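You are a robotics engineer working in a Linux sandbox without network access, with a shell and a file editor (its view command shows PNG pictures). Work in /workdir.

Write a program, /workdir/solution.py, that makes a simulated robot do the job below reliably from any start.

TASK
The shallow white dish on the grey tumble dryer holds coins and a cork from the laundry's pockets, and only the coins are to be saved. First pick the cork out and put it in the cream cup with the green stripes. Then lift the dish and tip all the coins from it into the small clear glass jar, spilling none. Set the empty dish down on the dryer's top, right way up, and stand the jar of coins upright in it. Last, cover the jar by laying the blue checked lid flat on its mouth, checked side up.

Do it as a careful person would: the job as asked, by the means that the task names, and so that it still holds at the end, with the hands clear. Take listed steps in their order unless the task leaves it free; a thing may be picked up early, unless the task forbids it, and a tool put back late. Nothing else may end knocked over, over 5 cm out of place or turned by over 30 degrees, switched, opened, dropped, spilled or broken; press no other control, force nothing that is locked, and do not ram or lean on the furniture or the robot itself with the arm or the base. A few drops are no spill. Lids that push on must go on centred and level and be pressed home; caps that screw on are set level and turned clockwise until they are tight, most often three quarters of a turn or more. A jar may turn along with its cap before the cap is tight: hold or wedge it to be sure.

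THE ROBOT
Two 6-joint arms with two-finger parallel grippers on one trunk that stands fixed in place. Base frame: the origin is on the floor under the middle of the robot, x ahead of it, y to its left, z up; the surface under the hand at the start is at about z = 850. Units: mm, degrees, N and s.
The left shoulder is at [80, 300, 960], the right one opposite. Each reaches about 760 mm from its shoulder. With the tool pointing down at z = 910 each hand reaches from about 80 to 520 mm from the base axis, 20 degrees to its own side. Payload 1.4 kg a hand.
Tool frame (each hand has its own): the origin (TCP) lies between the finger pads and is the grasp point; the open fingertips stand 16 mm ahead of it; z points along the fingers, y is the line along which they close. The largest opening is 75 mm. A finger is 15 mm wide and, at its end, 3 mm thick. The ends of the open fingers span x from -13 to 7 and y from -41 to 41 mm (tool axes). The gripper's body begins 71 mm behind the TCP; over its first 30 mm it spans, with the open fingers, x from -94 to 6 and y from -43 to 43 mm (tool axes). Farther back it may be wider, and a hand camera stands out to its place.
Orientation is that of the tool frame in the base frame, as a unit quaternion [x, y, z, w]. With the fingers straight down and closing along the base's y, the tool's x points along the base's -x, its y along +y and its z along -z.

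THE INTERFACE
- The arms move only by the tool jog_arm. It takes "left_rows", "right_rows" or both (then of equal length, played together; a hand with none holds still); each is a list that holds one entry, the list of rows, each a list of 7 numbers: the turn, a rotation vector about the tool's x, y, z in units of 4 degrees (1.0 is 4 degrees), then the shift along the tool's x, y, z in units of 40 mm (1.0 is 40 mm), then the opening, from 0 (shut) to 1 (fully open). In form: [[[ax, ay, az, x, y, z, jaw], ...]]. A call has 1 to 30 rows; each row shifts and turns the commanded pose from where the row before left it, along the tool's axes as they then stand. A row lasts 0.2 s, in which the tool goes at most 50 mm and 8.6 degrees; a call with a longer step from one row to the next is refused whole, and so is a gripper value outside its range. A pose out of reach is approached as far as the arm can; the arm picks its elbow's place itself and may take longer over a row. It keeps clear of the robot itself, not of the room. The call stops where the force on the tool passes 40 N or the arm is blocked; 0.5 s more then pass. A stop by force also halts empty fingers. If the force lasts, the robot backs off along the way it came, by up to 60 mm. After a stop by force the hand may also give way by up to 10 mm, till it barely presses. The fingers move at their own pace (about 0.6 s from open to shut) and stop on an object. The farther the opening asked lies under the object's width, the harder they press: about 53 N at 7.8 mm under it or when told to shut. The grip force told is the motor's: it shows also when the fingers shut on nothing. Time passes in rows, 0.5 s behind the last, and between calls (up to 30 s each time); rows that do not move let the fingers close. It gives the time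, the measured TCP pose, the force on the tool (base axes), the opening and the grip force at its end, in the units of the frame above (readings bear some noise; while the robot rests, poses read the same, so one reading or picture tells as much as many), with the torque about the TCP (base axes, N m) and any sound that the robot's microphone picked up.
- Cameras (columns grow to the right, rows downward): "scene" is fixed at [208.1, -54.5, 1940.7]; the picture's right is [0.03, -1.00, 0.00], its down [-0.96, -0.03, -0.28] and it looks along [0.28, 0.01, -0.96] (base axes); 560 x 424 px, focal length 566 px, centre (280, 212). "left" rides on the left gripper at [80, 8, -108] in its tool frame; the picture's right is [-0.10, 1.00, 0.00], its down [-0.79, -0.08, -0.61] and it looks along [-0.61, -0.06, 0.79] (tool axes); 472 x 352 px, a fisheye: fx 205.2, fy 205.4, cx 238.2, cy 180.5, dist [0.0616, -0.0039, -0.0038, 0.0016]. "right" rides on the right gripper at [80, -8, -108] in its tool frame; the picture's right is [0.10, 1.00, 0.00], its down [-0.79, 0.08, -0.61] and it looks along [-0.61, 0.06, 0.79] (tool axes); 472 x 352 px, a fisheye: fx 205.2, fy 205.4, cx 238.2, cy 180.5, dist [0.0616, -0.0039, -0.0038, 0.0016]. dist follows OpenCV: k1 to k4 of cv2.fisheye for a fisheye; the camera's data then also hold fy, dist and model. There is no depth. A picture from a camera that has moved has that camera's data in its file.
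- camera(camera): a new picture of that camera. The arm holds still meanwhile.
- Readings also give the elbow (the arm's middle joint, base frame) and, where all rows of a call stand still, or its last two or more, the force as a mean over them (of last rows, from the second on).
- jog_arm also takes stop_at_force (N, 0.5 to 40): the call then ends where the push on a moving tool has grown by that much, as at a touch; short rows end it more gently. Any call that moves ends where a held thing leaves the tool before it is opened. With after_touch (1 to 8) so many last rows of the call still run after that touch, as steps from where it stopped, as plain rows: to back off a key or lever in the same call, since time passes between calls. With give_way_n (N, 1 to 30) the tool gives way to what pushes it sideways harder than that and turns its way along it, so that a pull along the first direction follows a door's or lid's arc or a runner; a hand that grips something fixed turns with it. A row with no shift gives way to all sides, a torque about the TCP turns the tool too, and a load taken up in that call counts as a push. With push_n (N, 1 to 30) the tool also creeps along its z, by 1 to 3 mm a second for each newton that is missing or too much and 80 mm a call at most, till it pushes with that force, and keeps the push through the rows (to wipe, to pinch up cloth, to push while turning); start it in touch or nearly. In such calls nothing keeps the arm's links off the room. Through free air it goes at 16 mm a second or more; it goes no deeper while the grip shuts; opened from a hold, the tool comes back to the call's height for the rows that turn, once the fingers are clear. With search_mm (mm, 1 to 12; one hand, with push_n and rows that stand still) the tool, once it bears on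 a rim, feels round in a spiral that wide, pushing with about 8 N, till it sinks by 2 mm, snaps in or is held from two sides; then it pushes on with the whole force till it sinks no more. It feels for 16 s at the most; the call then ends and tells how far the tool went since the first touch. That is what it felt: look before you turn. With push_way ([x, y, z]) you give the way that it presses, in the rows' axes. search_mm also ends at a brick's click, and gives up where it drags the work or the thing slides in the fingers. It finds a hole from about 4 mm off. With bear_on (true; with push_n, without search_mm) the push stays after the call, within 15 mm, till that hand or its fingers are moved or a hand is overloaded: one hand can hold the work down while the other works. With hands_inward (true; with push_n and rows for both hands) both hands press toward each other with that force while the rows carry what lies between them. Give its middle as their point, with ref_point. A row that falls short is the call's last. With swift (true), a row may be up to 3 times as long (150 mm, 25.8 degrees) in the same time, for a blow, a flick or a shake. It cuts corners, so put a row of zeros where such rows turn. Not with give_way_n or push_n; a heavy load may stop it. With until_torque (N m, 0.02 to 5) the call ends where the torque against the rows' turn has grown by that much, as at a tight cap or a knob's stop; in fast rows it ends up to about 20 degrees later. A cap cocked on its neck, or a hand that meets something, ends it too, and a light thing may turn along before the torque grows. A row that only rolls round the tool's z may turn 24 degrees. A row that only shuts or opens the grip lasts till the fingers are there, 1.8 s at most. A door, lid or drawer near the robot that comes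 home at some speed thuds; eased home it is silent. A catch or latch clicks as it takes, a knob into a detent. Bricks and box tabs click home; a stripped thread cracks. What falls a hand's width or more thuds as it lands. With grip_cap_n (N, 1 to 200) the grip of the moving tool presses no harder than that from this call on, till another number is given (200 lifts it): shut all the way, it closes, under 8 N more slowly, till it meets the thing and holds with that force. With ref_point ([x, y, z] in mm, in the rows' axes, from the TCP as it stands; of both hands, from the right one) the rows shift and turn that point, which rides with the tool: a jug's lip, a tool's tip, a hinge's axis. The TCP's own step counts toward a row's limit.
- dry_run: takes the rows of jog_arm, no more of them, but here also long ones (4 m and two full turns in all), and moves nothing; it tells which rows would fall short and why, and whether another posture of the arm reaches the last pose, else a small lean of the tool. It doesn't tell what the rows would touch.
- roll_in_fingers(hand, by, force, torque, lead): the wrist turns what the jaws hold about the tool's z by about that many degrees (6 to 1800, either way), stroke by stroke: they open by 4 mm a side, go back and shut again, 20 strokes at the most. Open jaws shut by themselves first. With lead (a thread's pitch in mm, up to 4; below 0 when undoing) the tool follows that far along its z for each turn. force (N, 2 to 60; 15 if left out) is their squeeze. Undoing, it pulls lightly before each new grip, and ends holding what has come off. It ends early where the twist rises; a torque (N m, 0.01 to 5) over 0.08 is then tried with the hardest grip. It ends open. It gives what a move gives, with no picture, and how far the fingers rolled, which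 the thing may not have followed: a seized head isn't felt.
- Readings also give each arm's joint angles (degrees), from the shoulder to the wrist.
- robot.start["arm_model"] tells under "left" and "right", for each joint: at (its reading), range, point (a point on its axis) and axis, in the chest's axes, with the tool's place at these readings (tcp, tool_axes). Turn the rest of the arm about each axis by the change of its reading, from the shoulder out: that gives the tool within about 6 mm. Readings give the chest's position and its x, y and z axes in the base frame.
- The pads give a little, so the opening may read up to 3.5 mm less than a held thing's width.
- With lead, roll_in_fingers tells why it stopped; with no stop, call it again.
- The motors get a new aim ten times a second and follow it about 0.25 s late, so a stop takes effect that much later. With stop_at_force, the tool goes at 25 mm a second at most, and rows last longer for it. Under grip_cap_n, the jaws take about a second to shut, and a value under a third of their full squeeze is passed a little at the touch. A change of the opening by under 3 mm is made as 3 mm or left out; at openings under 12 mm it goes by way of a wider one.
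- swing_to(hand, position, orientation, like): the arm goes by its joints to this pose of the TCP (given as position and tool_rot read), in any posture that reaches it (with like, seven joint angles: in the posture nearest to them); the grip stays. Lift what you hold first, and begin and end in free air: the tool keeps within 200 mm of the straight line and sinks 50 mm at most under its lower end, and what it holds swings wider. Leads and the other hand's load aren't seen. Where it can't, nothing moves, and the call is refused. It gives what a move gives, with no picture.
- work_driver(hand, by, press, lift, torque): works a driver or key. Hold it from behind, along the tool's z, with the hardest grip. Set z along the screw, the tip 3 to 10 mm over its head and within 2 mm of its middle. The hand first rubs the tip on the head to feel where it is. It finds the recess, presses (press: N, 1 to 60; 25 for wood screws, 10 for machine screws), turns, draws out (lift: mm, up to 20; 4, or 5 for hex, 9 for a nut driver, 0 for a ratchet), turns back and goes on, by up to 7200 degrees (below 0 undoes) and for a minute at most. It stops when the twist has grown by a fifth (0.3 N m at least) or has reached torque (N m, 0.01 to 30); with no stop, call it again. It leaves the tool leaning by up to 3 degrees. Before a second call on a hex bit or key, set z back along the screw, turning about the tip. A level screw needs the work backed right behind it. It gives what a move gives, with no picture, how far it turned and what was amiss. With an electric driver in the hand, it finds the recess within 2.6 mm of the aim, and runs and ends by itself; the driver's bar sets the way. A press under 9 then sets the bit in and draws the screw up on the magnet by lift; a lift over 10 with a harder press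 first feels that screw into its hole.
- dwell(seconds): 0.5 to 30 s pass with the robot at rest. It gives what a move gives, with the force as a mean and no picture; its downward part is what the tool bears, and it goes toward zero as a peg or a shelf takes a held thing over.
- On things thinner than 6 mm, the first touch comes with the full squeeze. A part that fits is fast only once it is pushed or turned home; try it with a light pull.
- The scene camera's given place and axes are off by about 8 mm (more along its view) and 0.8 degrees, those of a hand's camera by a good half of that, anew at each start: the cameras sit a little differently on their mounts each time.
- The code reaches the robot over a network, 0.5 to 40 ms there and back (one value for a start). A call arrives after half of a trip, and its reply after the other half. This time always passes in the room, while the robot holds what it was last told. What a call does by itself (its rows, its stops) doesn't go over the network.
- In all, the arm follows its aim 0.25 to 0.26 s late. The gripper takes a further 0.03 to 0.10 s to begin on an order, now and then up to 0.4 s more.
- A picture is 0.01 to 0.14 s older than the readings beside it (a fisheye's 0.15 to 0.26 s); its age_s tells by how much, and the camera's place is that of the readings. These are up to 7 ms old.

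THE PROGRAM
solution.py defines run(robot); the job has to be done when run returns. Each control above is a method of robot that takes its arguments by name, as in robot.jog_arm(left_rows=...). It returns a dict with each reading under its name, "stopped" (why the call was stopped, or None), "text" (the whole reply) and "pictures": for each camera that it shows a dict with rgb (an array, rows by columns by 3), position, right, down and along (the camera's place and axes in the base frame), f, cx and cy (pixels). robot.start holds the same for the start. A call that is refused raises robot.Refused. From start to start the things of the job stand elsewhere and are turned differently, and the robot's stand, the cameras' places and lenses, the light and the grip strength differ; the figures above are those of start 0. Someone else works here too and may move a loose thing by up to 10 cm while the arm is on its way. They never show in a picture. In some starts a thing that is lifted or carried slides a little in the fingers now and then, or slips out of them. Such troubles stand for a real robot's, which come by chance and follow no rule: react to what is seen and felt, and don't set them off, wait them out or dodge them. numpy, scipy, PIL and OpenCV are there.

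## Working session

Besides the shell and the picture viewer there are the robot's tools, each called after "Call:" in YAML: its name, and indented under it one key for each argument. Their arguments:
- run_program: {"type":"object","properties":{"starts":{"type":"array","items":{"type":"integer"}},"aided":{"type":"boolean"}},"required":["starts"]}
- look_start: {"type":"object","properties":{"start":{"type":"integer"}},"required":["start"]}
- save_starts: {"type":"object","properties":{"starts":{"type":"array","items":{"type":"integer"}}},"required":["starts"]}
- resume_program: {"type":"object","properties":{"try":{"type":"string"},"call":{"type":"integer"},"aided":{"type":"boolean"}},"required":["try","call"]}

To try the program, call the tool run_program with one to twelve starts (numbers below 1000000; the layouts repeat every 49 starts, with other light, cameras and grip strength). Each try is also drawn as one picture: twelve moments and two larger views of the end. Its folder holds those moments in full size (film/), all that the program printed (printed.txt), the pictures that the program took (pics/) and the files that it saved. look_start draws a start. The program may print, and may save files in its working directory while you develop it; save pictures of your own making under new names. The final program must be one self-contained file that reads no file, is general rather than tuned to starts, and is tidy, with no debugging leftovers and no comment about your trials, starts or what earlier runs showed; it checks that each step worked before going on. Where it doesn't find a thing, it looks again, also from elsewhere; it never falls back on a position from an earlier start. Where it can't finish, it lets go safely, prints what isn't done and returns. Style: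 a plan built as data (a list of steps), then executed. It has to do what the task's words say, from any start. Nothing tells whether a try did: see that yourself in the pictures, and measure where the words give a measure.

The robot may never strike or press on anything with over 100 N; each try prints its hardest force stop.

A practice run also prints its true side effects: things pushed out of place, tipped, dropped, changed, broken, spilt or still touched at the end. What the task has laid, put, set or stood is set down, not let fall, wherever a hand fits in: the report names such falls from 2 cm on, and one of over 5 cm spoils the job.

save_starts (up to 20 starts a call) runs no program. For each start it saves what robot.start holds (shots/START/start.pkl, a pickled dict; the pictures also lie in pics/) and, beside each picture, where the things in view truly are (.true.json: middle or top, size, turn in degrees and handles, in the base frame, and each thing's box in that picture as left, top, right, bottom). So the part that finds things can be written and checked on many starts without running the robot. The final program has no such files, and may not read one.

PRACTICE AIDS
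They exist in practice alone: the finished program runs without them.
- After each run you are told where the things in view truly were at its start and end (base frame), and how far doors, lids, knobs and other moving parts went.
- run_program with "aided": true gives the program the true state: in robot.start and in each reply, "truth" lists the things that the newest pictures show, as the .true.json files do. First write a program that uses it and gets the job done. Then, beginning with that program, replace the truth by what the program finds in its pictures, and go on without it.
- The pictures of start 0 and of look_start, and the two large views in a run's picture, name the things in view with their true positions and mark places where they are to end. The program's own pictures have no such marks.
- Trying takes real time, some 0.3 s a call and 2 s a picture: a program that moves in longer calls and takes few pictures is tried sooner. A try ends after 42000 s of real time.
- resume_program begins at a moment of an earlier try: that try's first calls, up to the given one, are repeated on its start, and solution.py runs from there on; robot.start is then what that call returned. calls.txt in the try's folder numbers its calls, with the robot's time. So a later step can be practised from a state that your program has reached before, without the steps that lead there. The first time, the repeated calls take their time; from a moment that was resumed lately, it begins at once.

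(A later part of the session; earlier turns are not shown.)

```bash
cd /workdir && cat dev/p3_shapes.py dev/p4_world.py
```

```text
# ---------------------------------------------------------------- shapes

# Each thing is a solid of revolution: (radius, height) from its foot to its top.
PROFILE = {
    'dish': np.array([(36.0, 0.0), (54.5, 22.8)]),
    'cup': np.array([(24.0, 0.0), (37.0, 15.0), (44.0, 35.0), (46.9, 56.2)]),
    'lid': np.array([(32.9, 0.0), (33.2, 7.0), (32.5, 9.0)]),
    'cork': np.array([(11.4, 0.5), (11.1, 37.8)]),
    'jar': np.array([(24.8, 1.5), (26.8, 5.0), (26.7, 54.0), (23.9, 67.4)]),
}
RADIUS = {name: profile[:, 0].max() for name, profile in PROFILE.items()}
HEIGHT = {name: profile[-1, 1] for name, profile in PROFILE.items()}
FLOOR = 8.0                 # of the dish, above its foot
COIN_RADIUS = 12.0
# How high one thing's foot is over another's when it rests in or on it.
RESTS = {('cork', 'dish'): FLOOR, ('cork', 'cup'): 5.0, ('jar', 'dish'): FLOOR, ('lid', 'jar'): 68.0}
CUP_STRIPE = np.array([(44.3, 42.4), (45.5, 50.8)])

# Points on an edge, its direction there, the way to its inner side, and that side's tint.
Edges = namedtuple('Edges', 'points along inward tint')


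def join(*parts):
    return Edges(*(np.concatenate(field) for field in zip(*parts)))


def pick(edges, keep):
    return Edges(*(field[keep] for field in edges))


def ring(radius, z, tint, count=48, inward=None):
    points, outward = circle(radius, z, count), circle(1, 0, count)
    inward = -outward if inward is None else np.tile(inward, (count, 1))
    return Edges(points, np.cross(UP, outward), inward, np.full(count, tint))


def outline(name, eye, tint, count=56):
    """The silhouette of a thing seen from a point in its own frame."""
    points = np.vstack([circle(radius, z) for radius, z in PROFILE[name]])
    middle = points.mean(0)
    sight = unit(middle - eye)
    across = np.linalg.svd(sight[None])[2][1:]
    flat = (points - eye) @ across.T / np.maximum((points - eye) @ sight, 1.0)[:, None]
    loop = cv2.convexHull(np.float32(flat * 1000), returnPoints=False)[:, 0]
    loop = np.r_[loop, loop[0]]
    run = np.r_[0, np.cumsum(np.linalg.norm(np.diff(flat[loop], axis=0), axis=1))]
    marks = (np.arange(count) + 0.5) * run[-1] / count
    found = np.stack([np.interp(marks, run, axis) for axis in points[loop].T], 1)
    along = unit(np.diff(points[loop], axis=0))[np.searchsorted(run, marks) - 1]
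    return Edges(found, along, unit(middle - found), np.full(count, tint))


def finger_edges(opening):
    """The outlines of both fingers as their own hand's camera sees them, in the tool frame."""
    back = np.array([(7, 1.8, 14), (7, 4.3, 2), (7, 6.2, -10), (7, 9.6, -20), (7, 14.8, -32), (7, 19.7, -44)])
    pad = np.array([(-8, 0.1, 13), (-28, 1.1, -8), (-48, 2.9, -28)])
    parts = []
    for side, (corners, way, count) in itertools.product((-1, 1), ((back, -1, 4), (pad, 1, 7))):
        corners = (corners + (0, opening / 2, 0)) * (1, side, 1)
        for a, b in zip(corners, corners[1:]):
            share = (np.arange(count)[:, None] + 0.5) / count
            parts.append(Edges(a + share * (b - a), np.tile(unit(b - a), (count, 1)),
                               np.tile([0.0, side * way, 0.0], (count, 1)), np.full(count, 'dark')))
    return join(*parts)


def thing_edges(name, eye, tipped):
    """The edges by which a thing is known, as seen from a point in its own frame."""
    if name == 'dish':
        return ring(*PROFILE[name][-1], 'either' if tipped else 'light', 64)
    if name == 'cup':
        stripe = join(ring(*CUP_STRIPE[0], 'green', inward=UP), ring(*CUP_STRIPE[1], 'green', inward=-UP))
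        facing = np.sum(unit(stripe.points * (1, 1, 0) - 6 * UP) * unit(eye - stripe.points), axis=1)
        return join(ring(*PROFILE[name][-1], 'light'), pick(stripe, facing > 0.3))
    if name == 'jar':
        return outline(name, eye, 'glass', 72)
    return outline(name, eye, 'blue' if name == 'lid' else 'brown')


def hides(name, points, eye):
    """Which points a thing hides from the eye, all in its frame; vessels are open at the top."""
    march = points[:, None] + unit(eye - points)[:, None] * np.arange(2, 240, 3.0)[:, None]
    radius, z = np.hypot(march[..., 0], march[..., 1]), march[..., 2]
    inside = radius < np.interp(z, PROFILE[name][:, 1] + 0.5, PROFILE[name][:, 0] + 1, left=0, right=0)
    inside &= np.arange(2, 240, 3.0) < np.linalg.norm(eye - points, axis=1)[:, None]
    if name in ('dish', 'cup'):
        return (inside[:, :-1] & ~inside[:, 1:] & (z[:, 1:] < HEIGHT[name] + 1)).any(1) | (
            inside.any(1) & ~inside[:, 0])
    return inside.any(1)


def gripper_blocks(opening):
    """Convex blocks that enclose the gripper, as corner points in the tool frame."""
    sections = [(17, -7, 2.5), (-12, -32, 7), (-42, -66, 20), (-72, -100, 26)]
    blocks = [np.array(list(itertools.product((-96, 6), (-46, 46), (-58, -100))), float),
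              np.vstack([circle(32, z, 10) + (-44, 0, 0) for z in (-100, -135)])]
    for side, pair in itertools.product((-1, 1), zip(sections, sections[1:])):
        blocks.append(np.array([(x, side * (opening / 2 + y), z)
                                for z, far, thick in pair for x in (far, 7) for y in (0, thick)]))
    return blocks


# ---------------------------------------------------------------- where everything is

def spread(degrees, mm):
    """Covariance of a pose: three turns, then three shifts."""
    return np.diag(np.r_[np.radians(np.broadcast_to(degrees, 3)), np.broadcast_to(mm, 3)] ** 2)


def standing(mm):
    return spread(0.05, (mm, mm, 0.1))


def resting(frame, mm):
    """Covariance of a thing that can only slide and swivel on a level surface."""
    axes = np.kron(np.eye(2), frame[:3, :3])
    return axes.T @ spread((0.05, 0.05, 10), (mm, mm, 0.3)) @ axes


def sliding(held):
    """Covariance of a held thing that may have slid or swung between the pads."""
    about_pads = np.kron(np.eye(2), held[:3, :3].T)
    about_pads[3:, :3] = held[:3, :3].T @ np.cross(np.eye(3), held[:3, 3]).T
    return about_pads @ spread((1, 3, 1), (2, 0.3, 2)) @ about_pads.T


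HAND_SPREAD = spread(3.0, 4.5)
CONTRAST = {**dict.fromkeys(TINTS, 0.08), 'glass': 0.035, 'green': 0.05}

# Edge points of one shape (in its frame) and where one view shows them.
Sighting = namedtuple('Sighting', 'view name points pixels normals weights')


class World:
    """Poses of the cameras, hands and things with their joint uncertainty, corrected by pictures.

    A pose is relative to its parent: a hand for that hand's camera or load, else the base.
    """

    FRAMES = ['scene', *HANDS, 'left eye', 'right eye', *PROFILE]

    def __init__(self):
        self.local, self.parent = {}, {}
        self.opening = dict.fromkeys(HANDS, OPEN)
        self.doubt = np.eye(6 * len(self.FRAMES))

    def __getitem__(self, name):
        return self[self.parent[name]] @ self.local[name] if self.parent[name] else self.local[name]

    def __contains__(self, name):
        return name in self.local

    def copy(self):
        twin = World()
        twin.adopt(self)
        return twin

    def adopt(self, other):
        self.local, self.parent = dict(other.local), dict(other.parent)
        self.opening, self.doubt = dict(other.opening), other.doubt.copy()

    def block(self, name):
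        return slice(6 * self.FRAMES.index(name), 6 * self.FRAMES.index(name) + 6)

    def at(self, name):
        return self[name][:3, 3]

    def put(self, name, frame, doubt, parent=None):
        self.local[name], self.parent[name] = frame, parent
        self.fade(name, 0.0, doubt)

    def forget(self, name):
        self.local.pop(name, None)

    def fade(self, name, kept, doubt):
        """Keep only a share of what is known about a pose and make up the rest from a prior."""
        block = self.block(name)
        self.doubt[block] *= kept
        self.doubt[:, block] *= kept
        self.doubt[block, block] += (1 - kept ** 2) * doubt

    def loosen(self, name, doubt):
        self.doubt[self.block(name), self.block(name)] += doubt

    def pixels(self, view, name, points):
        return view.project(apply(inverse(self[view.frame]) @ self[name], points))

    def slopes(self, view, name, points):
        """How the pixels of a shape's points move with every pose: (points, 2, unknowns)."""
        placed, camera = apply(self[name], points), inverse(self[view.frame])
        seen = apply(camera, placed)
        per_mm = np.stack([view.project(seen + 0.01 * axis) - view.project(seen)
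                           for axis in camera[:3, :3].T], 2) * 100
        result = np.zeros((len(points), 2, len(self.doubt)))
        for frame, sign in ((name, 1), (view.frame, -1)):
            for link in filter(None, (frame, self.parent[frame])):
                shift = per_mm @ self[link][:3, :3]
                spin = np.cross(apply(inverse(self[link]), placed)[:, None], shift)
                result[:, :, self.block(link)] += sign * np.concatenate([spin, shift], 2)
        return result

    def expected(self, view, name, unhidden=True):
        """A shape's unhidden edge points with their pixels and inward normals, and their share."""
        eye = self.at(view.frame)
        own_eye = apply(inverse(self[name]), eye)
        if name in HANDS:
            edges = finger_edges(self.opening[name])
        else:
            edges = thing_edges(name, own_eye, lean(self[name]) > 20)
        shown = np.ones(len(edges.points), bool)
        if unhidden and name in PROFILE:
            shown = sample(view.clear, self.pixels(view, name, edges.points)) > 0.99
            shown &= name != 'dish' or unit(own_eye - HEIGHT[name] * UP)[2] > 0.25
            for other in ('dish', 'cup', 'lid', 'cork'):
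                if other != name and other in self:
                    into = inverse(self[other])
                    shown &= ~hides(other, apply(into @ self[name], edges.points), apply(into, eye))
        edges = pick(edges, shown)
        pixels = self.pixels(view, name, edges.points)
        normals = unit(self.pixels(view, name, edges.points + 0.1 * edges.along) - pixels)[:, ::-1] * (1, -1)
        inward = self.pixels(view, name, edges.points + 0.1 * edges.inward) - pixels
        normals *= np.sign(np.sum(normals * inward, axis=1))[:, None]
        return edges, pixels, normals, shown.mean()

    @staticmethod
    def strength(view, edges, pixels, normals):
        """Edge response at trial pixels (points, trials, 2), in units of a clear edge."""
        result = np.zeros(pixels.shape[:2])
        for tint in set(edges.tint):
            rows = edges.tint == tint
            result[rows] = view.response(tint, pixels[rows], normals[rows, None]) / CONTRAST[tint]
        return result

    def trace(self, view, name, edges, pixels, normals, reach):
        """Find each edge point in the picture along its normal."""
        steps = np.arange(-reach - 1, reach + 1.01, 0.25)
        strength = self.strength(view, edges, pixels[:, None] + steps[:, None] * normals[:, None], normals)
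        strength = ndimage.gaussian_filter1d(strength, 1.5, axis=1, mode='nearest')
        before, peak, after = strength[:, :-2], strength[:, 1:-1], strength[:, 2:]
        merit = np.where((peak > before) & (peak >= after), peak, 0) * np.exp(-0.5 * (steps[1:-1] / reach) ** 2)
        best = np.arange(len(pixels)), merit.argmax(1)
        curve = np.minimum(before + after - 2 * peak, -1e-9)[best]
        offset = steps[1:-1][best[1]] + 0.25 * np.clip((before - after)[best] / (2 * curve), -1, 1)
        weights = np.where(merit[best] > 0, np.clip(1.5 * peak[best] - 0.5, 0, 1), 0)
        return Sighting(view, name, edges.points, pixels + offset[:, None] * normals, normals, weights)

    def spot(self, view, name):
        """Search for a shape wherever its uncertainty allows it to be."""
        edges, pixels, normals, share = self.expected(view, name)
        if share < 0.25:
            return None
        slope = self.slopes(view, name, edges.points).mean(0)
        doubt = slope @ self.doubt @ slope.T + 1.5 * np.eye(2)
        reach = int(min(4 * np.sqrt(doubt.diagonal().max()), 90))
        step = 2 if reach > 16 else 1
        shifts = np.mgrid[-reach:reach + 1:step, -reach:reach + 1:step].reshape(2, -1).T
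        unlikely = np.sum(shifts @ np.linalg.inv(doubt) * shifts, axis=1)
        shifts, unlikely = shifts[unlikely < 16], unlikely[unlikely < 16]
        best, found = -np.inf, None
        for scale in (0.94, 1.0, 1.06) if view.bend is not None and reach > 12 else (1.0,):
            trial = (pixels.mean(0) + (pixels - pixels.mean(0)) * scale)[:, None] + shifts
            score = np.tanh(self.strength(view, edges, trial, normals) / 1.5).mean(0) - 0.008 * unlikely
            if score.max() > best:
                best, found = score.max(), trial[:, score.argmax()]
        return self.trace(view, name, edges, found, normals, 3.0) if best > 0.2 else None

    def misses(self, sighting):
        """How far, in pixels, the found edges lie from the expected ones."""
        expected = self.pixels(sighting.view, sighting.name, sighting.points)
        return np.sum((sighting.pixels - expected) * sighting.normals, axis=1)

    def support(self, sighting):
        """The share of a shape's unhidden edge that the picture bears out."""
        if len(sighting.points) < 10:
            return 0.0
        return float(np.mean(sighting.weights * (np.abs(self.misses(sighting)) < 1.0)))

    def borne_out(self, sightings, name, view=None):
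        """The best support for a thing among some sightings, or among those of one view."""
        return max((self.support(s) for s in sightings if s.name == name and view in (None, s.view)), default=0.0)

    def solve(self, prior, sightings, tolerance):
        """Set all poses to what best fits the prior and the sightings; returns the strain on the prior."""
        firmness = np.linalg.inv(prior.doubt)
        change = np.zeros(len(firmness))
        for name, frame in prior.local.items():
            step = inverse(frame) @ self.local[name]
            change[self.block(name)] = np.r_[np.radians(turn_vector(step[:3, :3])), step[:3, 3]]
        for softness in tolerance:
            normal, pull = firmness.copy(), -firmness @ change
            for seen in sightings:
                rows = np.einsum('pij,pi->pj', self.slopes(seen.view, seen.name, seen.points), seen.normals)
                miss = self.misses(seen)
                weights = seen.weights / (1 + (miss / softness) ** 2) ** 2 * (0.4 if seen.name == 'jar' else 1.0)
                normal += rows.T @ (rows * weights[:, None])
                pull += rows.T @ (weights * miss)
            change += np.linalg.solve(normal, pull)
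            for name, frame in prior.local.items():
                step = change[self.block(name)]
                self.local[name] = frame @ pose(turn(np.degrees(step[:3])), step[3:])
        doubt = np.linalg.inv(normal)
        self.doubt = (doubt + doubt.T) / 2
        return change @ firmness @ change

    def fitted(self, wanted, search=True):
        """Fit (view, name) pairs one after another; returns the new world and the accepted sightings."""
        world, sightings, strain = self.copy(), [], 0.0
        for view, name in wanted:
            first = world.spot(view, name) if search else world.trace(view, name, *world.expected(view, name)[:3], 3.0)
            if first is None:
                continue
            trial, seen = world.copy(), sightings + [first]
            trial.solve(self, seen, (200, 10, 3))
            for reach in (3.0, 2.0, 1.5):
                seen = [trial.trace(s.view, s.name, *trial.expected(s.view, s.name)[:3], reach) for s in seen]
                new_strain = trial.solve(self, seen, (reach, reach * 0.7))
            if trial.support(seen[-1]) > 0.45 and new_strain < strain + 22:
                world, sightings, strain = trial, seen, new_strain
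        return world, sightings

    def matched(self, views):
        """Fit all things in view, in the order that bears most of them out."""
        wanted = [(view, name) for name in PROFILE if name in self for view in views
                  if self.expected(view, name)[3] > 0.25]
        best, outcome = 0.0, (self, [])
        for first in range(min(3, len(wanted))):
            fit, seen = self.fitted(wanted[first:] + wanted[:first])
            merit = sum(map(fit.support, seen)) - 0.05 * first
            if merit > best:
                best, outcome = merit, (fit, seen)
            if len(seen) == len(wanted):
                break
        return outcome
```

```bash
cd /workdir && cat dev/p5_search.py dev/p6_arm.py
```

```text
# ---------------------------------------------------------------- finding things anew

def corky(rgb):
    """Whether colours are the brown of cork rather than the yellow of brass."""
    red, green, blue = np.moveaxis(rgb, -1, 0)
    return (red > 0.35) & (blue < 0.62 * red) & (blue > 0.27 * red) & (
        np.abs((green - blue) / (red - blue + 1e-6) - 0.53) < 0.11)


def looks_right(world, view, name):
    """The share of a thing's expected patch that has its colour; for the jar, of the plain ground round it."""
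    def colours(points):
        pixels = world.pixels(view, name, points)
        return sample(view.rgb, pixels)[sample(view.clear, pixels) > 0.5]

    rings = {'jar': ((38, 34), (46, 34)), 'cork': ((6, 10), (6, 19), (6, 28))}.get(
        name, [(share * RADIUS[name], HEIGHT[name]) for share in (0.3, 0.55, 0.8)])
    rgb = colours(np.vstack([circle(radius, z, 20) for radius, z in rings]))
    around = colours(circle(36, 0) @ world[name][:3, :3] + HEIGHT[name] / 2 * UP)
    if not len(rgb) or (name == 'cork' and corky(around).sum() > 0.3 * len(around)):
        return 0.0
    red, _, blue = rgb.T
    pale = rgb.min(1) / (rgb.max(1) + 1e-6)
    return float(np.mean({'dish': (pale > 0.72) & (red > 0.9),
                          'cup': (pale > 0.55) & (red > 1.06 * blue),
                          'lid': blue > 1.08 * red,
                          'cork': corky(rgb),
                          'jar': (pale > 0.8) & (red > 0.5)}[name]))


def seats(name):
    """The ways in which a thing may rest, the usual one first, as poses over the base's origin."""
    heights = {'cork': (FLOOR, 0), 'jar': (0, FLOOR), 'lid': (0, FLOOR + RESTS['lid', 'jar'])}.get(name, (0,))
    yield from (pose(at=(TOP + height) * UP) for height in heights)
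    if name == 'cork':
        for height, yaw in itertools.product(heights[::-1], range(0, 180, 20)):
            yield pose(aim(yaw, 0), (TOP + height + RADIUS[name]) * UP)


def candidates(world, view, name, seat, region):
    """Likely poses, best first, for a thing seated like this anywhere in a region of the top."""
    trial, found = world.copy(), []
    offsets = np.c_[np.mgrid[-39:40:3, -39:40:3].reshape(2, -1).T, np.zeros(27 * 27)]
    for x, y in itertools.product(*(np.arange(low + 39, high + 39, 78) for low, high in zip(*region))):
        trial.put(name, pose(seat[:3, :3], (x, y, seat[2, 3])), standing(1))
        if not sample(view.clear, trial.pixels(view, name, circle(40, 10, 6))).any():
            continue
        edges, _, normals, _ = trial.expected(view, name, unhidden=False)
        edges, normals = pick(edges, slice(None, None, 2)), normals[::2]
        placed = apply(trial[name], edges.points)[:, None] + offsets
        pixels = view.project(apply(inverse(trial[view.frame]), placed))
        score = np.mean(np.tanh(trial.strength(view, edges, pixels, normals) / 1.5) * sample(view.clear, pixels), 0)
        found.append((score.max(), shifted(trial[name], offsets[score.argmax()])))
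    return [frame for score, frame in sorted(found, key=lambda item: -item[0]) if score > 0.25]


def can_rest(world, name, frame):
    """Whether what is known to be beneath this pose would bear the thing at that height."""
    middle, ground = apply(frame, HEIGHT[name] / 2 * UP), TOP
    for other in PROFILE:
        if other == name or other not in world or world.parent[other]:
            continue
        distance = np.linalg.norm((world.at(other) - middle)[:2])
        if (name, other) in RESTS and distance < RADIUS[other]:
            ground = world.at(other)[2] + RESTS[name, other]
        elif (other, name) not in RESTS and abs(world.at(other)[2] - frame[2, 3]) < 15:
            if distance < 0.7 * (RADIUS[other] + RADIUS[name]):
                return False
    return abs(frame[2, 3] - RADIUS[name] * (lean(frame) > 45) - ground) < 5


def search(world, view, name, frames):
    """Try a thing at these poses and keep the one the picture bears out best; tells whether one did."""
    best, winner, tried = 0.0, None, 0
    for frame in frames:
        trial = world.copy()
        trial.put(name, frame, resting(frame, 3 if view.bend is None else 10))
        trial.fade('scene', 0.0, spread(0.1, 3))
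        if tried >= 6 or not can_rest(world, name, frame) or looks_right(trial, view, name) < 0.4:
            continue
        tried += 1
        trial, seen = trial.fitted([(view, name)], search=False)
        if seen:
            support, share = trial.support(seen[0]), trial.expected(view, name)[3]
            merit = support * (looks_right(trial, view, name) * share) ** 0.3
            if support > 0.6 and share > 0.45 and merit > best:
                best, winner = merit, trial
    if winner:
        world.put(name, winner[name], resting(winner[name], 40))
        world.adopt(world.fitted([(view, name)], search=False)[0])
    return best


def find_coins(world, view):
    """The middles of the coins in the dish's frame; None if too little of its floor shows."""
    grid = np.dstack([*np.mgrid[-38:39, -38:39], np.full((77, 77), FLOOR + 2)])
    radius = np.linalg.norm(grid[..., :2], axis=2)
    sight = apply(inverse(world['dish']), world.at(view.frame)) - grid
    at_rim = grid + sight * (HEIGHT['dish'] - FLOOR - 2) / np.maximum(sight[..., 2:], 1)
    pixels = world.pixels(view, 'dish', grid)
    shown = (sample(view.clear, pixels) > 0.99) & (np.linalg.norm(at_rim[..., :2], axis=2) < RADIUS['dish'] - 4)
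    shown = ndimage.binary_erosion(shown, iterations=3, border_value=1) & (radius < 37)
    if shown.sum() < 0.5 * (radius < 37).sum():
        return None
    colour = cv2.GaussianBlur(np.log(sample(view.rgb, pixels) + 0.05), (0, 0), 0.6)
    detail = ndimage.morphological_gradient(colour, (4, 4, 1)).max(2)
    metal = shown & ((detail > max(0.1, 3.5 * np.percentile(detail[shown], 35)))
                     | (colour[..., 0] - colour[..., 2] > 0.35))
    disc, coins = np.float32(radius[26:-26, 26:-26] <= COIN_RADIUS), []
    area = np.maximum(cv2.filter2D(np.float32(shown), -1, disc), 0.7 * disc.sum())
    while True:
        cover = cv2.filter2D(np.float32(metal), -1, disc) / area * (radius < 26)
        if cover.max() < 0.45:
            return coins
        patches = ndimage.label(cover > cover.max() - 0.02)[0]
        coins.append(grid[patches == patches.flat[cover.argmax()]].mean(0))
        metal &= np.linalg.norm(grid - coins[-1], axis=2) > COIN_RADIUS + 2
        metal &= np.linalg.norm(grid - grid.reshape(-1, 3)[cover.argmax()], axis=2) > COIN_RADIUS


def warm_share(world, view, name):
    """The share of the cup's mouth that shows cork, or of the jar's floor that shows brass or copper."""
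    radius, height, yellowest = (42, HEIGHT['cup'], 0.78) if name == 'cup' else (22, 6, 1.0)
    pixels = world.pixels(view, name, np.vstack([circle(each, height, 2 * each) for each in range(2, radius, 3)]))
    red, green, blue = sample(view.rgb, pixels).T
    warm = (red > 0.3) & (blue < 0.6 * red) & (green < yellowest * red)
    return float(np.mean(warm & (sample(view.clear, pixels) > 0.5)))


def find_top(world, view):
    """Corners of the plain grey surface that the known things stand on."""
    cell, origin = 4.0, np.array([200.0, -800.0])
    grid = np.moveaxis(np.mgrid[:200, :400], 0, -1) * cell + origin
    pixels = view.project(apply(inverse(world[view.frame]), np.dstack([grid, np.full(grid.shape[:2], TOP)])))
    rgb = cv2.GaussianBlur(sample(view.rgb, pixels), (0, 0), 0.8)
    light = np.log(rgb.mean(2) + 0.05)
    plain = (ndimage.morphological_gradient(light, 3) < 0.08) & (rgb.min(2) > 0.75 * rgb.max(2))
    plain = ndimage.binary_opening(plain & (sample(view.clear, pixels) > 0.5), iterations=2)
    labels = ndimage.label(plain)[0]
    near = np.any([np.linalg.norm(grid - world.at(name)[:2], axis=2) < RADIUS[name] + 50
                   for name in PROFILE if name in world], axis=0)
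    if not (near & plain).any():
        return np.array([grid[near].min(0), grid[near].max(0)])
    top = labels == np.bincount(labels[near & plain]).argmax()
    front, back = np.flatnonzero(top.sum(1) > 0.25 * top.sum(1).max())[[0, -1]]
    widths = top[front:front + int(0.6 * TOP_DEPTH / cell)].sum(0)
    right, left = np.flatnonzero(widths > 0.3 * widths.max())[[0, -1]]
    return np.array([(front, right), (min(back, front + TOP_DEPTH / cell), left)]) * cell + origin


# ---------------------------------------------------------------- arms

# Degrees by which friction keeps each moving joint behind its aim.
FRICTION_LAG = np.array([0.15, 0.6, 0.36, 0.2, 0.25, 0.2])
HELD_WIDTH = {'cork': (13, 27), 'dish': (4, 16), 'jar': (42, 58), 'lid': (52, 69)}


class Setback(Exception):
    """Something did not go as meant; the step has to look again and start over."""


class Arm:
    """Kinematics of one arm: a swivel, three parallel hinges, a sideways wrist and a roll."""

    def __init__(self, model, chest):
        points = np.array(model['point']) + chest
        reading, axes = np.delete(model['at'], 2), np.array(model['tool_axes'])
        self.limits = np.delete(model['range'], 2, axis=0)
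        self.base, self.shoulder_z = points[0] * (1, 1, 0), points[1, 2]
        self.shoulder_out = np.linalg.norm((points[1] - points[0])[:2])
        upper, fore = points[3] - points[1], points[4] - points[3]
        wrist = points[6] + axes[2] * ((points[5] - points[6]) @ axes[2])
        self.upper, self.fore, self.neck = map(np.linalg.norm, (upper, fore, wrist - points[4]))
        self.wrist = axes @ (wrist - model['tcp'] - chest)
        self.straight = reading[2] - np.degrees(np.arccos(unit(upper) @ unit(fore)))

    def bearing(self, point):
        return heading(point - self.base)

    def joints(self, tool):
        """Joint angles for a tool pose with the elbow up; stretched toward it if it is too far away."""
        x, y, z = apply(tool, self.wrist) - self.base
        swivel = math.atan2(y, x)
        cos, sin = math.cos(swivel), math.sin(swivel)
        ahead, aside = tool[0, :3] * cos + tool[1, :3] * sin, tool[1, :3] * cos - tool[0, :3] * sin
        pitch = math.atan2(-tool[2, 2], ahead[2])
        out = math.hypot(x, y) - self.shoulder_out - self.neck * math.cos(pitch)
        up = z - self.shoulder_z + self.neck * math.sin(pitch)
        cosine = (out ** 2 + up ** 2 - self.upper ** 2 - self.fore ** 2) / (2 * self.upper * self.fore)
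        bend = math.acos(max(-1.0, min(1.0, cosine)))
        rise = math.atan2(up, out) + math.atan2(self.fore * math.sin(bend), self.upper + self.fore * math.cos(bend))
        angles = (swivel, -rise, bend, pitch + rise - bend, math.asin(aside[2]), math.atan2(aside[0], aside[1]))
        return np.degrees(angles) + (0, 90, self.straight, -self.straight, 90, 0)

    def skeleton(self, joints):
        """The places of the shoulder, elbow, nod joint and wrist, and the tool's axes."""
        swivel, sink, bend, nod, aside, roll = joints - (0, 90, self.straight, -self.straight, 90, 0)
        plane, places = turn([0, 0, swivel]), [np.array([self.shoulder_out, 0, self.shoulder_z])]
        for length, pitch in zip((self.upper, self.fore, self.neck), np.cumsum((sink, bend, nod))):
            places.append(places[-1] + length * turn([0, pitch, 0])[:, 0])
        axes = plane @ turn([0, 90 + sink + bend + nod, 0]) @ turn([-aside, 0, 0]) @ turn([0, 0, roll])
        return apply(pose(plane, self.base), places), axes

    def tool(self, joints):
        places, axes = self.skeleton(joints)
        return pose(axes, places[-1] - axes @ self.wrist)

    def blocks(self, tool):
        """Convex blocks that enclose the links and the camera's stalk."""
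        cube = np.array(list(itertools.product((-1, 1), repeat=3)))
        places = [*self.skeleton(self.joints(tool))[0], apply(tool, (-44, 0, -120))]
        links = [(a, b, 36) for a, b in zip(places, places[1:])]
        links.append((*apply(tool, [(0, 0, -116), (88, 0, -116)]), 14))
        return [np.vstack([a + size * cube, b + size * cube]) for a, b, size in links]

    def ease(self, tool):
        """Degrees left to the nearest joint end or to a straight elbow."""
        joints = self.joints(tool)
        return min((joints - self.limits[:, 0]).min(), (self.limits[:, 1] - joints).min(),
                   (joints[2] - self.straight) / 3)


class Hand:
    """One gripper. Its methods take true poses and allow for how the readings and the motors are off."""

    def __init__(self, name, robot, world):
        self.name, self.robot, self.world = name, robot, world
        self.arm = Arm(robot.start['arm_model'][name], robot.start['chest position'])
        self.read = self.told = self.last_seen = self.reading(robot.start)
        self.jaw, self.load, self.ways = OPEN, None, np.zeros(6)
        world.put(name, self.read, HAND_SPREAD)

    def reading(self, reply):
        return pose(Rotation.from_quat(reply[self.name + '_tool_rot']).as_matrix(), reply[self.name + '_position'])

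    @property
    def tool(self):
        return self.world[self.name]

    @property
    def width(self):
        return self.world.opening[self.name]

    def grips(self, name):
        return HELD_WIDTH[name][0] < self.width < HELD_WIDTH[name][1]

    def as_read(self, tool):
        """What the readings will be when the hand is truly at this pose."""
        return pose(tool[:3, :3] @ self.tool[:3, :3].T @ self.read[:3, :3],
                    tool[:3, 3] + self.read[:3, 3] - self.tool[:3, 3])

    def as_true(self, read):
        return pose(read[:3, :3] @ self.read[:3, :3].T @ self.tool[:3, :3],
                    read[:3, 3] + self.tool[:3, 3] - self.read[:3, 3])

    def ease(self, tool):
        return self.arm.ease(self.as_read(tool))

    def sweep(self, first, last, pace):
        """Poses from one to another as the joints go evenly."""
        ends = [self.arm.joints(self.as_read(end)) for end in (first, last)]
        for count in itertools.count(len(between(first, last, pace, pace / 5))):
            path = [self.as_true(self.arm.tool(joints)) for joints in np.linspace(*ends, count + 1)]
            if all(np.all(np.array(gap(a, b)) < (1.3 * pace, pace / 4)) for a, b in zip(path, path[1:])):
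                return path[1:]

    def play(self, aims, **options):
        """Send the motors through these aims, one row each."""
        for first in range(0, len(aims), 30):
            rows, before = [], self.told
            for target in aims[first:first + 30]:
                step = inverse(self.told) @ target
                rows.append([*map(float, turn_vector(step[:3, :3]) / 4), *map(float, step[:3, 3] / 40),
                             float(self.jaw / OPEN)])
                self.told = pose(Rotation.from_matrix(target[:3, :3]).as_matrix(), target[:3, 3])
            try:
                reply = self.robot.jog_arm(**{self.name + '_rows': [rows]}, **options)
            except self.robot.Refused as refusal:
                self.told = before
                raise Setback(str(refusal)) from refusal
            read = self.reading(reply)
            true = self.as_true(read)
            self.world.local[self.name] = pose(Rotation.from_matrix(true[:3, :3]).as_matrix(), true[:3, 3])
            self.read, self.world.opening[self.name] = read, reply[self.name + '_grip_width']
            if self.load and not self.jaw and not self.grips(self.load):
                self.told = read
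                raise Setback(f'the {self.load} slipped out of the fingers')
            if reply['stopped'] or 'out of reach' in reply['text'] or gap(read, self.told)[0] > 30:
                self.told = read
                raise Setback(reply['stopped'] or f'the {self.name} arm fell short')

    def leading(self, joints):
        """The aim that brings the joints here against friction, given the ways they last went."""
        return self.arm.tool(joints + FRICTION_LAG * self.ways)

    def follow(self, path, sag=1.0):
        """Go through true poses; sag is how much of the arm's present sag is expected at the end."""
        joints, aims = self.arm.joints(self.read), [self.told]
        shift = self.told[:3, 3] - self.leading(joints)[:3, 3]
        spin = turn_vector(self.told[:3, :3] @ self.leading(joints)[:3, :3].T)
        for tool, share in zip(path, np.linspace(1, sag, len(path) + 1)[1:]):
            before, joints = joints, self.arm.joints(self.as_read(tool))
            self.ways = np.clip(self.ways + (joints - before) / 0.25, -1, 1)
            lead = self.leading(joints)
            aims += between(aims[-1], pose(turn(spin * share) @ lead[:3, :3], lead[:3, 3] + shift * share), 48, 8.4)
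        self.play(aims[1:])

    def move(self, goal, pace=8.0, sag=1.0):
        self.follow(between(self.tool, goal, pace, pace / 3), sag)

    def error(self, goal):
        """How far the hand is from a pose, in mm; height, which the joints hold worst, counts less."""
        miss = goal[:3, 3] - self.tool[:3, 3]
        return max(np.linalg.norm(miss[:2]), abs(miss[2]) / 1.7, gap(self.tool, goal)[1])

    def settle(self, goal, within=1.5, rounds=3):
        """Move to a near pose and work off what the soft joints leave over."""
        for gain in (1.0, 0.8, 0.6, 0.6)[:rounds]:
            if self.error(goal) > within:
                spin = turn_vector(goal[:3, :3] @ self.tool[:3, :3].T)
                shift = goal[:3, 3] - self.tool[:3, 3]
                self.move(pose(turn(gain * spin) @ self.tool[:3, :3], self.tool[:3, 3] + gain * shift), 6)

    def open(self, width):
        self.jaw = min(width, OPEN)
        self.play([self.told] * 4)

    def shut(self, force):
        self.jaw = 0.0
        self.play([self.told] * 7, grip_cap_n=force)
```

```bash
cd /workdir && cat dev/p7_plan.py
```

```text
# ---------------------------------------------------------------- choosing poses

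WALL_SLOPE = 43.0           # of the dish
SPARE = 4.0                 # degrees kept from a joint's end in planning
FULL_TILT = 122.0           # a coin may catch at the foot of the dish's wall until well past the vertical
TILTS = (52, 59, 66, 74, 82, 88, 93, 98, 104, 110, 116, FULL_TILT, 126, 130, 133, 136, 139, 143, 147)
SEAT = 24.0                 # how far from the dish's axis a coin lies when it has slid to the wall
PITCHES = (75, 68, 61, 55, 50, 45, 41, 38, 35)
OPENING = {'cork': 48.0, 'dish': 25.0, 'jar': OPEN, 'lid': OPEN}
GRIP_FORCE = {'cork': 25, 'dish': 200, 'jar': 30, 'lid': 20}

# A hand and the pose its tool takes, counted from the foot of the thing.
Grip = namedtuple('Grip', 'hand tool')
# The lip's bearing in the dish's frame, the heading in which the coins run out, how far that heading
# swings round the jar until the dish is vertical, and the side of the hand (1 is left) that the lip is on.
Pour = namedtuple('Pour', 'lip heading swing side')


@lru_cache(maxsize=None)
def hand_points(opening):
    """Points all over the gripper, the wrist and the camera, in the tool frame."""
    pairs = [pair for block in gripper_blocks(opening) if len(block) == 8
             for pair in ((block[i], block[i | bit]) for i in range(8) for bit in (1, 2, 4) if not i & bit)]
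    pairs.append((np.array([0, 0, -116]), np.array([88, 0, -116])))
    lines = [np.linspace(a, b, 2 + int(np.linalg.norm(b - a) / 10)) for a, b in pairs]
    wrist = [circle(36, z, 12) + (-44, 0, 0) for z in (-120, -150, -180, -205)]
    camera = [(88 + x, y, -116 + z) for x, z in ((13, 0), (-13, 0), (0, 13), (0, -13)) for y in (-18, 0, 18)]
    return np.unique(np.vstack([*lines, *wrist, camera]).round(1), axis=0)


@lru_cache(maxsize=None)
def thing_points(name):
    heights = np.linspace(0, HEIGHT[name], 5)
    return np.vstack([circle(np.interp(z, *PROFILE[name].T[::-1]), z, 20) for z in heights])


def clearance(points, things, handle=True):
    """Least distance from points to some things; the cup's handle may point any way."""
    least = np.inf
    for name, frame in things.items():
        local = apply(inverse(frame), points)
        z = local[:, 2]
        beside = np.hypot(local[:, 0], local[:, 1]) - np.interp(z, *PROFILE[name].T[::-1])
        above = z - HEIGHT[name] - (2.5 if name == 'cup' else 1.0)
        if name == 'dish' or (name == 'cup' and not handle):
            distance = np.hypot(0.85 * (beside + 2), np.maximum(above + 2, 0)) - 2
            distance = np.where(beside < 0, np.minimum(distance, z - FLOOR + 3), distance)
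        else:
            beside = beside - (25 if name == 'cup' else 0)
            distance = np.where((beside > 0) & (above > 0), np.hypot(beside, above), np.maximum(beside, above))
        least = min(least, distance.min())
    return least


def without(things, *names):
    return {name: frame for name, frame in things.items() if name not in names}


def headroom(tool, opening):
    """Height over the top of all of the hand but its fingertips."""
    points = hand_points(opening)
    return apply(tool, points[points[:, 2] < -20])[:, 2].min() - TOP


def lifted(hand, tool, by):
    """A pose so much higher: straight above, or where the arm cannot, swung up from the shoulder."""
    straight, joints = shifted(tool, by * UP), hand.arm.joints(hand.as_read(tool))
    if hand.ease(straight) > min(3, hand.ease(tool)):
        return straight
    joints[1] -= np.degrees(by / (np.linalg.norm((tool[:3, 3] - hand.arm.base)[:2]) - hand.arm.shoulder_out))
    return hand.as_true(hand.arm.tool(joints))


def awkwardness(hand, tool, opening, things):
    """A cost that grows as a pose comes near the arm's limits, the top or other things."""
    ease = hand.ease(tool)
    if ease < SPARE:
        return np.inf
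    room = min(clearance(apply(tool, hand_points(opening)), things), 2 * headroom(tool, opening))
    return np.inf if room < 3 else max(0, 9 - ease) * 2 + max(0, 16 - room) * 1.5


def grips(hand, name, frame):
    """Ways for a hand to take a thing from above, each with a cost."""
    bearing = hand.arm.bearing(frame[:3, 3])
    if name == 'cork' and lean(frame) > 45:
        for pitch, way in itertools.product((90, 80, 70, 60, 50, 42), (1, -1)):
            axes = aim(heading(way * frame[:3, 2]), pitch)
            point = frame[:3, 2] * (HEIGHT[name] / 2 - 6 * way)
            yield abs(pitch - 65) / 10, Grip(hand, pose(axes, point - axes @ (2, 0, 9)))
        return
    for pitch, swerve in itertools.product(PITCHES, (0, -20, 20, -40, 40, -65, 65)):
        axes, cost = aim(bearing + swerve, pitch), abs(pitch - 66) / 5 + abs(swerve) / 8
        if name == 'cork':
            yield cost, Grip(hand, pose(axes, 29 * UP - axes @ (-1, 0, 7)))
        elif name == 'jar':
            yield cost, Grip(hand, pose(axes, 44 * UP - axes @ (-3, 0, 1)))
        else:
            for short in (0, 4, 8):
                corner = 1.5 * UP - (short + max(0, pitch - 45) / 8) * level(bearing + swerve)
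                yield cost + 1.5 * short, Grip(hand, pose(axes, corner - axes @ (7, 0, 16)))


def workable_grips(hands, name, things):
    """The grips that are in reach and clear of the other things, cheapest first."""
    found = [(cost + awkwardness(hand, shifted(grip.tool, things[name][:3, 3]), OPENING[name],
                                 without(things, name)), grip)
             for hand in hands for cost, grip in grips(hand, name, things[name])]
    return sorted((item for item in found if item[0] < np.inf), key=lambda item: item[0])


def cheapest(options):
    """The (cost, choice) with the least cost; the choice is None if nothing is possible."""
    cost, choice = min(options, key=lambda item: item[0], default=(np.inf, None))
    return cost, choice if cost < np.inf else None


def upright(held, yaw, foot):
    """The tool pose, heading this way, that has a held thing stand upright with its foot here."""
    ahead = held[2, :3] if abs(held[2, 2]) < 0.85 else held[2, :3] - held[0, :3]
    return pose(turn([0, 0, yaw - heading(ahead)]), foot) @ inverse(held)


def set_down_heading(hand, name, held, foot, things):
    """The cost and heading of the best way to stand a held thing with its foot here."""
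    bearing = hand.arm.bearing(foot)
    return cheapest((abs(swerve) / 8 + awkwardness(hand, upright(held, bearing + swerve, foot), OPENING[name],
                                                   things), bearing + swerve)
                    for swerve in (0, -20, 20, -40, 40))


def transfer(hands, name, things, foot, onto=()):
    """The cost and grip of the best way to bring a thing upright to this foot."""
    best = np.inf, None
    for cost, grip in workable_grips(hands, name, things):
        if cost < best[0]:
            held = inverse(grip.tool) @ pose(things[name][:3, :3])
            cost += set_down_heading(grip.hand, name, held, foot, without(things, name, *onto))[0]
            best = cheapest([best, (cost, grip)])
    return best


def into_cup(hand, held, things):
    """The cost and tool pose, counted from the cup's foot, that bring a held cork lowest into the cup."""
    cup, others = {'cup': things['cup']}, without(things, 'cup', 'cork')
    foot = things['cup'][:3, 3]
    bearing, cork = hand.arm.bearing(foot), apply(held, thing_points('cork'))
    best = np.inf, None
    for (swerve, roll), pitch, short in itertools.product(
            ((0, 0), (-30, 0), (30, 0), (0, -35), (0, 35), (0, -60), (0, 60), (0, -85), (0, 85)),
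            (*PITCHES, 31, 27, 23, 20, 17, 14, 10, 5), (0, 8, 14, 19, 23, 27)):
        axes = aim(bearing + swerve, pitch, roll)
        lowest = foot - short * level(bearing) - axes @ cork.mean(0) + (FLOOR + 20) * UP
        cost = abs(swerve) / 8 + abs(roll) / 6 + short ** 2 / 45 + lean(pose(axes) @ held) / 10
        for rise in range(0, 70, 3):
            tool, total = pose(axes, lowest + rise * UP), cost + rise + 2 * max(0, rise - 34)
            if total > best[0] or hand.ease(tool) < SPARE:
                break
            if (headroom(tool, 36) > 6 and clearance(apply(tool, cork), cup, False) > 2
                    and clearance(apply(tool, hand_points(36)), cup, False) > 5
                    and clearance(apply(tool, hand_points(36)), others) > 7):
                best = total, shifted(tool, -foot)
    return best


def lip_point(bearing):
    """The inner edge of the dish's rim, in the dish's frame."""
    return 52.7 * level(bearing) + 24 * UP


def rim_grips(hand, things):
    """Ways to pinch the dish's sloping wall, each with a cost."""
    foot = things['dish'][:3, 3]
    for swerve, roll in itertools.product((0, -20, 20, -40, 40), (90, -90)):
        yaw = hand.arm.bearing(foot) + swerve
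        axes = aim(yaw, WALL_SLOPE, roll)
        tool = pose(axes, lip_point(yaw + 180) - axes @ (-2, 0, -2))
        cost = abs(swerve) / 10 + awkwardness(hand, shifted(tool, foot), OPENING['dish'], without(things, 'dish'))
        if cost < np.inf:
            yield cost, Grip(hand, tool)


def pouring(pour, tilt, jar, offset=(0, 0, 0)):
    """The dish's pose at this tilt, with its lip just over the near half of the jar's mouth.

    The offset counts along the way in which the coins run out, to the left of it, and up. Beyond the
    full tilt the dish also spins about a coin that is still caught, which lets the wrist go further.
    """
    spin = pour.side * 1.2 * max(0, tilt - FULL_TILT)
    way = turn([0, 0, pour.heading + pour.side * pour.swing * min(tilt, 90) / 90 + 0.7 * spin])
    lip = (np.interp(tilt, (110, 150), (-9, -17)), -SEAT * math.sin(math.radians(spin)),
           HEIGHT['jar'] + np.interp(tilt, (0, 43, 65, 90), (34, 14, 10, 9)))
    axes = way @ turn([0, tilt, 0]) @ turn([0, 0, spin - pour.lip])
    return pose(axes, jar + way @ np.add(lip, offset) - axes @ lip_point(pour.lip - spin))


def best_pour(hand, held, things, coins):
    """The cost and choice of the best way to tip a held dish over the jar, toward the coins if it can."""
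    jar, others = things['jar'][:3, 3], without(things, 'jar', 'dish')
    ahead, into_tool = heading(held[2, :3]), inverse(held)
    side = np.sign(np.cross(held[2, :3], held[0, :3])[2])
    best = np.inf, None
    for aside, swing, swerve in itertools.product((52, 60, 45, 68, 37), (15, 0, 30, 45), (15, 30, 0, 45, -15, 60)):
        pour = Pour(ahead + side * aside, hand.arm.bearing(jar) + side * (swerve + aside), swing, side)
        slide = np.linalg.norm(coins - SEAT * level(pour.lip))
        cost, worst = abs(swerve) / 15 + swing / 12 + slide / 1.5, 0.0
        for tilt in (FULL_TILT, 0, 70, 95, 45, 20):
            dish = pouring(pour, tilt, jar)
            worst = max(worst, awkwardness(hand, dish @ into_tool, 6, others))
            if cost + worst >= best[0] or clearance(apply(dish, thing_points('dish')), others) < 6:
                break
        else:
            beyond = [awkwardness(hand, pouring(pour, tilt, jar) @ into_tool, 6, others) for tilt in TILTS[-6:]]
            best = cheapest([best, (cost + worst + 3 * np.isinf(np.cumsum(beyond)).sum(), pour)])
    return best


def free_spots(top, things, radius):
    """Places on the top with room for a thing of this radius, each with a cost for being cramped."""
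    inset = radius + 30
    for x, y in itertools.product(*(np.arange(low + inset, high - inset, 25.0) for low, high in zip(*top))):
        spot = np.array([x, y, TOP])
        room = clearance(spot[None] + 22 * UP, things) - radius
        inside = any(np.linalg.norm((frame[:3, 3] - spot)[:2]) < RADIUS[name] for name, frame in things.items())
        if room > 30 and not inside:
            yield max(0, 70 - room) / 4, spot


def plan_cork(hands, things):
    """The cost and grip of the best way to bring the cork straight into the cup."""
    best = np.inf, None
    for hand in hands:
        for cost, grip in workable_grips([hand], 'cork', things)[:8]:
            if cost < best[0]:
                held = inverse(grip.tool) @ pose(things['cork'][:3, :3])
                best = cheapest([best, (cost + into_cup(hand, held, things)[0], grip)])
    return best


def plan_pour(hands, things, coins):
    """The cost and grip of the best way to lift the dish and tip it over the jar."""
    return cheapest((cost + best_pour(hand, inverse(grip.tool), things, coins)[0], grip)
                    for hand in hands for cost, grip in rim_grips(hand, things))


def plan_halt(hands, top, name, things, onward):
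    """The cost, grip and spot for first standing a thing where a hand can better take it on."""
    spots = sorted(free_spots(top, without(things, name), RADIUS[name]),
                   key=lambda item: item[0] + np.linalg.norm(item[1][:2] - (450, 0)) / 15)
    best = np.inf, None
    for tried, (cost, spot) in enumerate(spots[:60:3]):
        if best[1] and tried > 3:
            break
        effort, grip = transfer(hands, name, things, spot)
        if cost + effort < best[0]:
            best = cheapest([best, (cost + effort + onward({**things, name: pose(at=spot)})[0], (grip, spot))])
    return best
```

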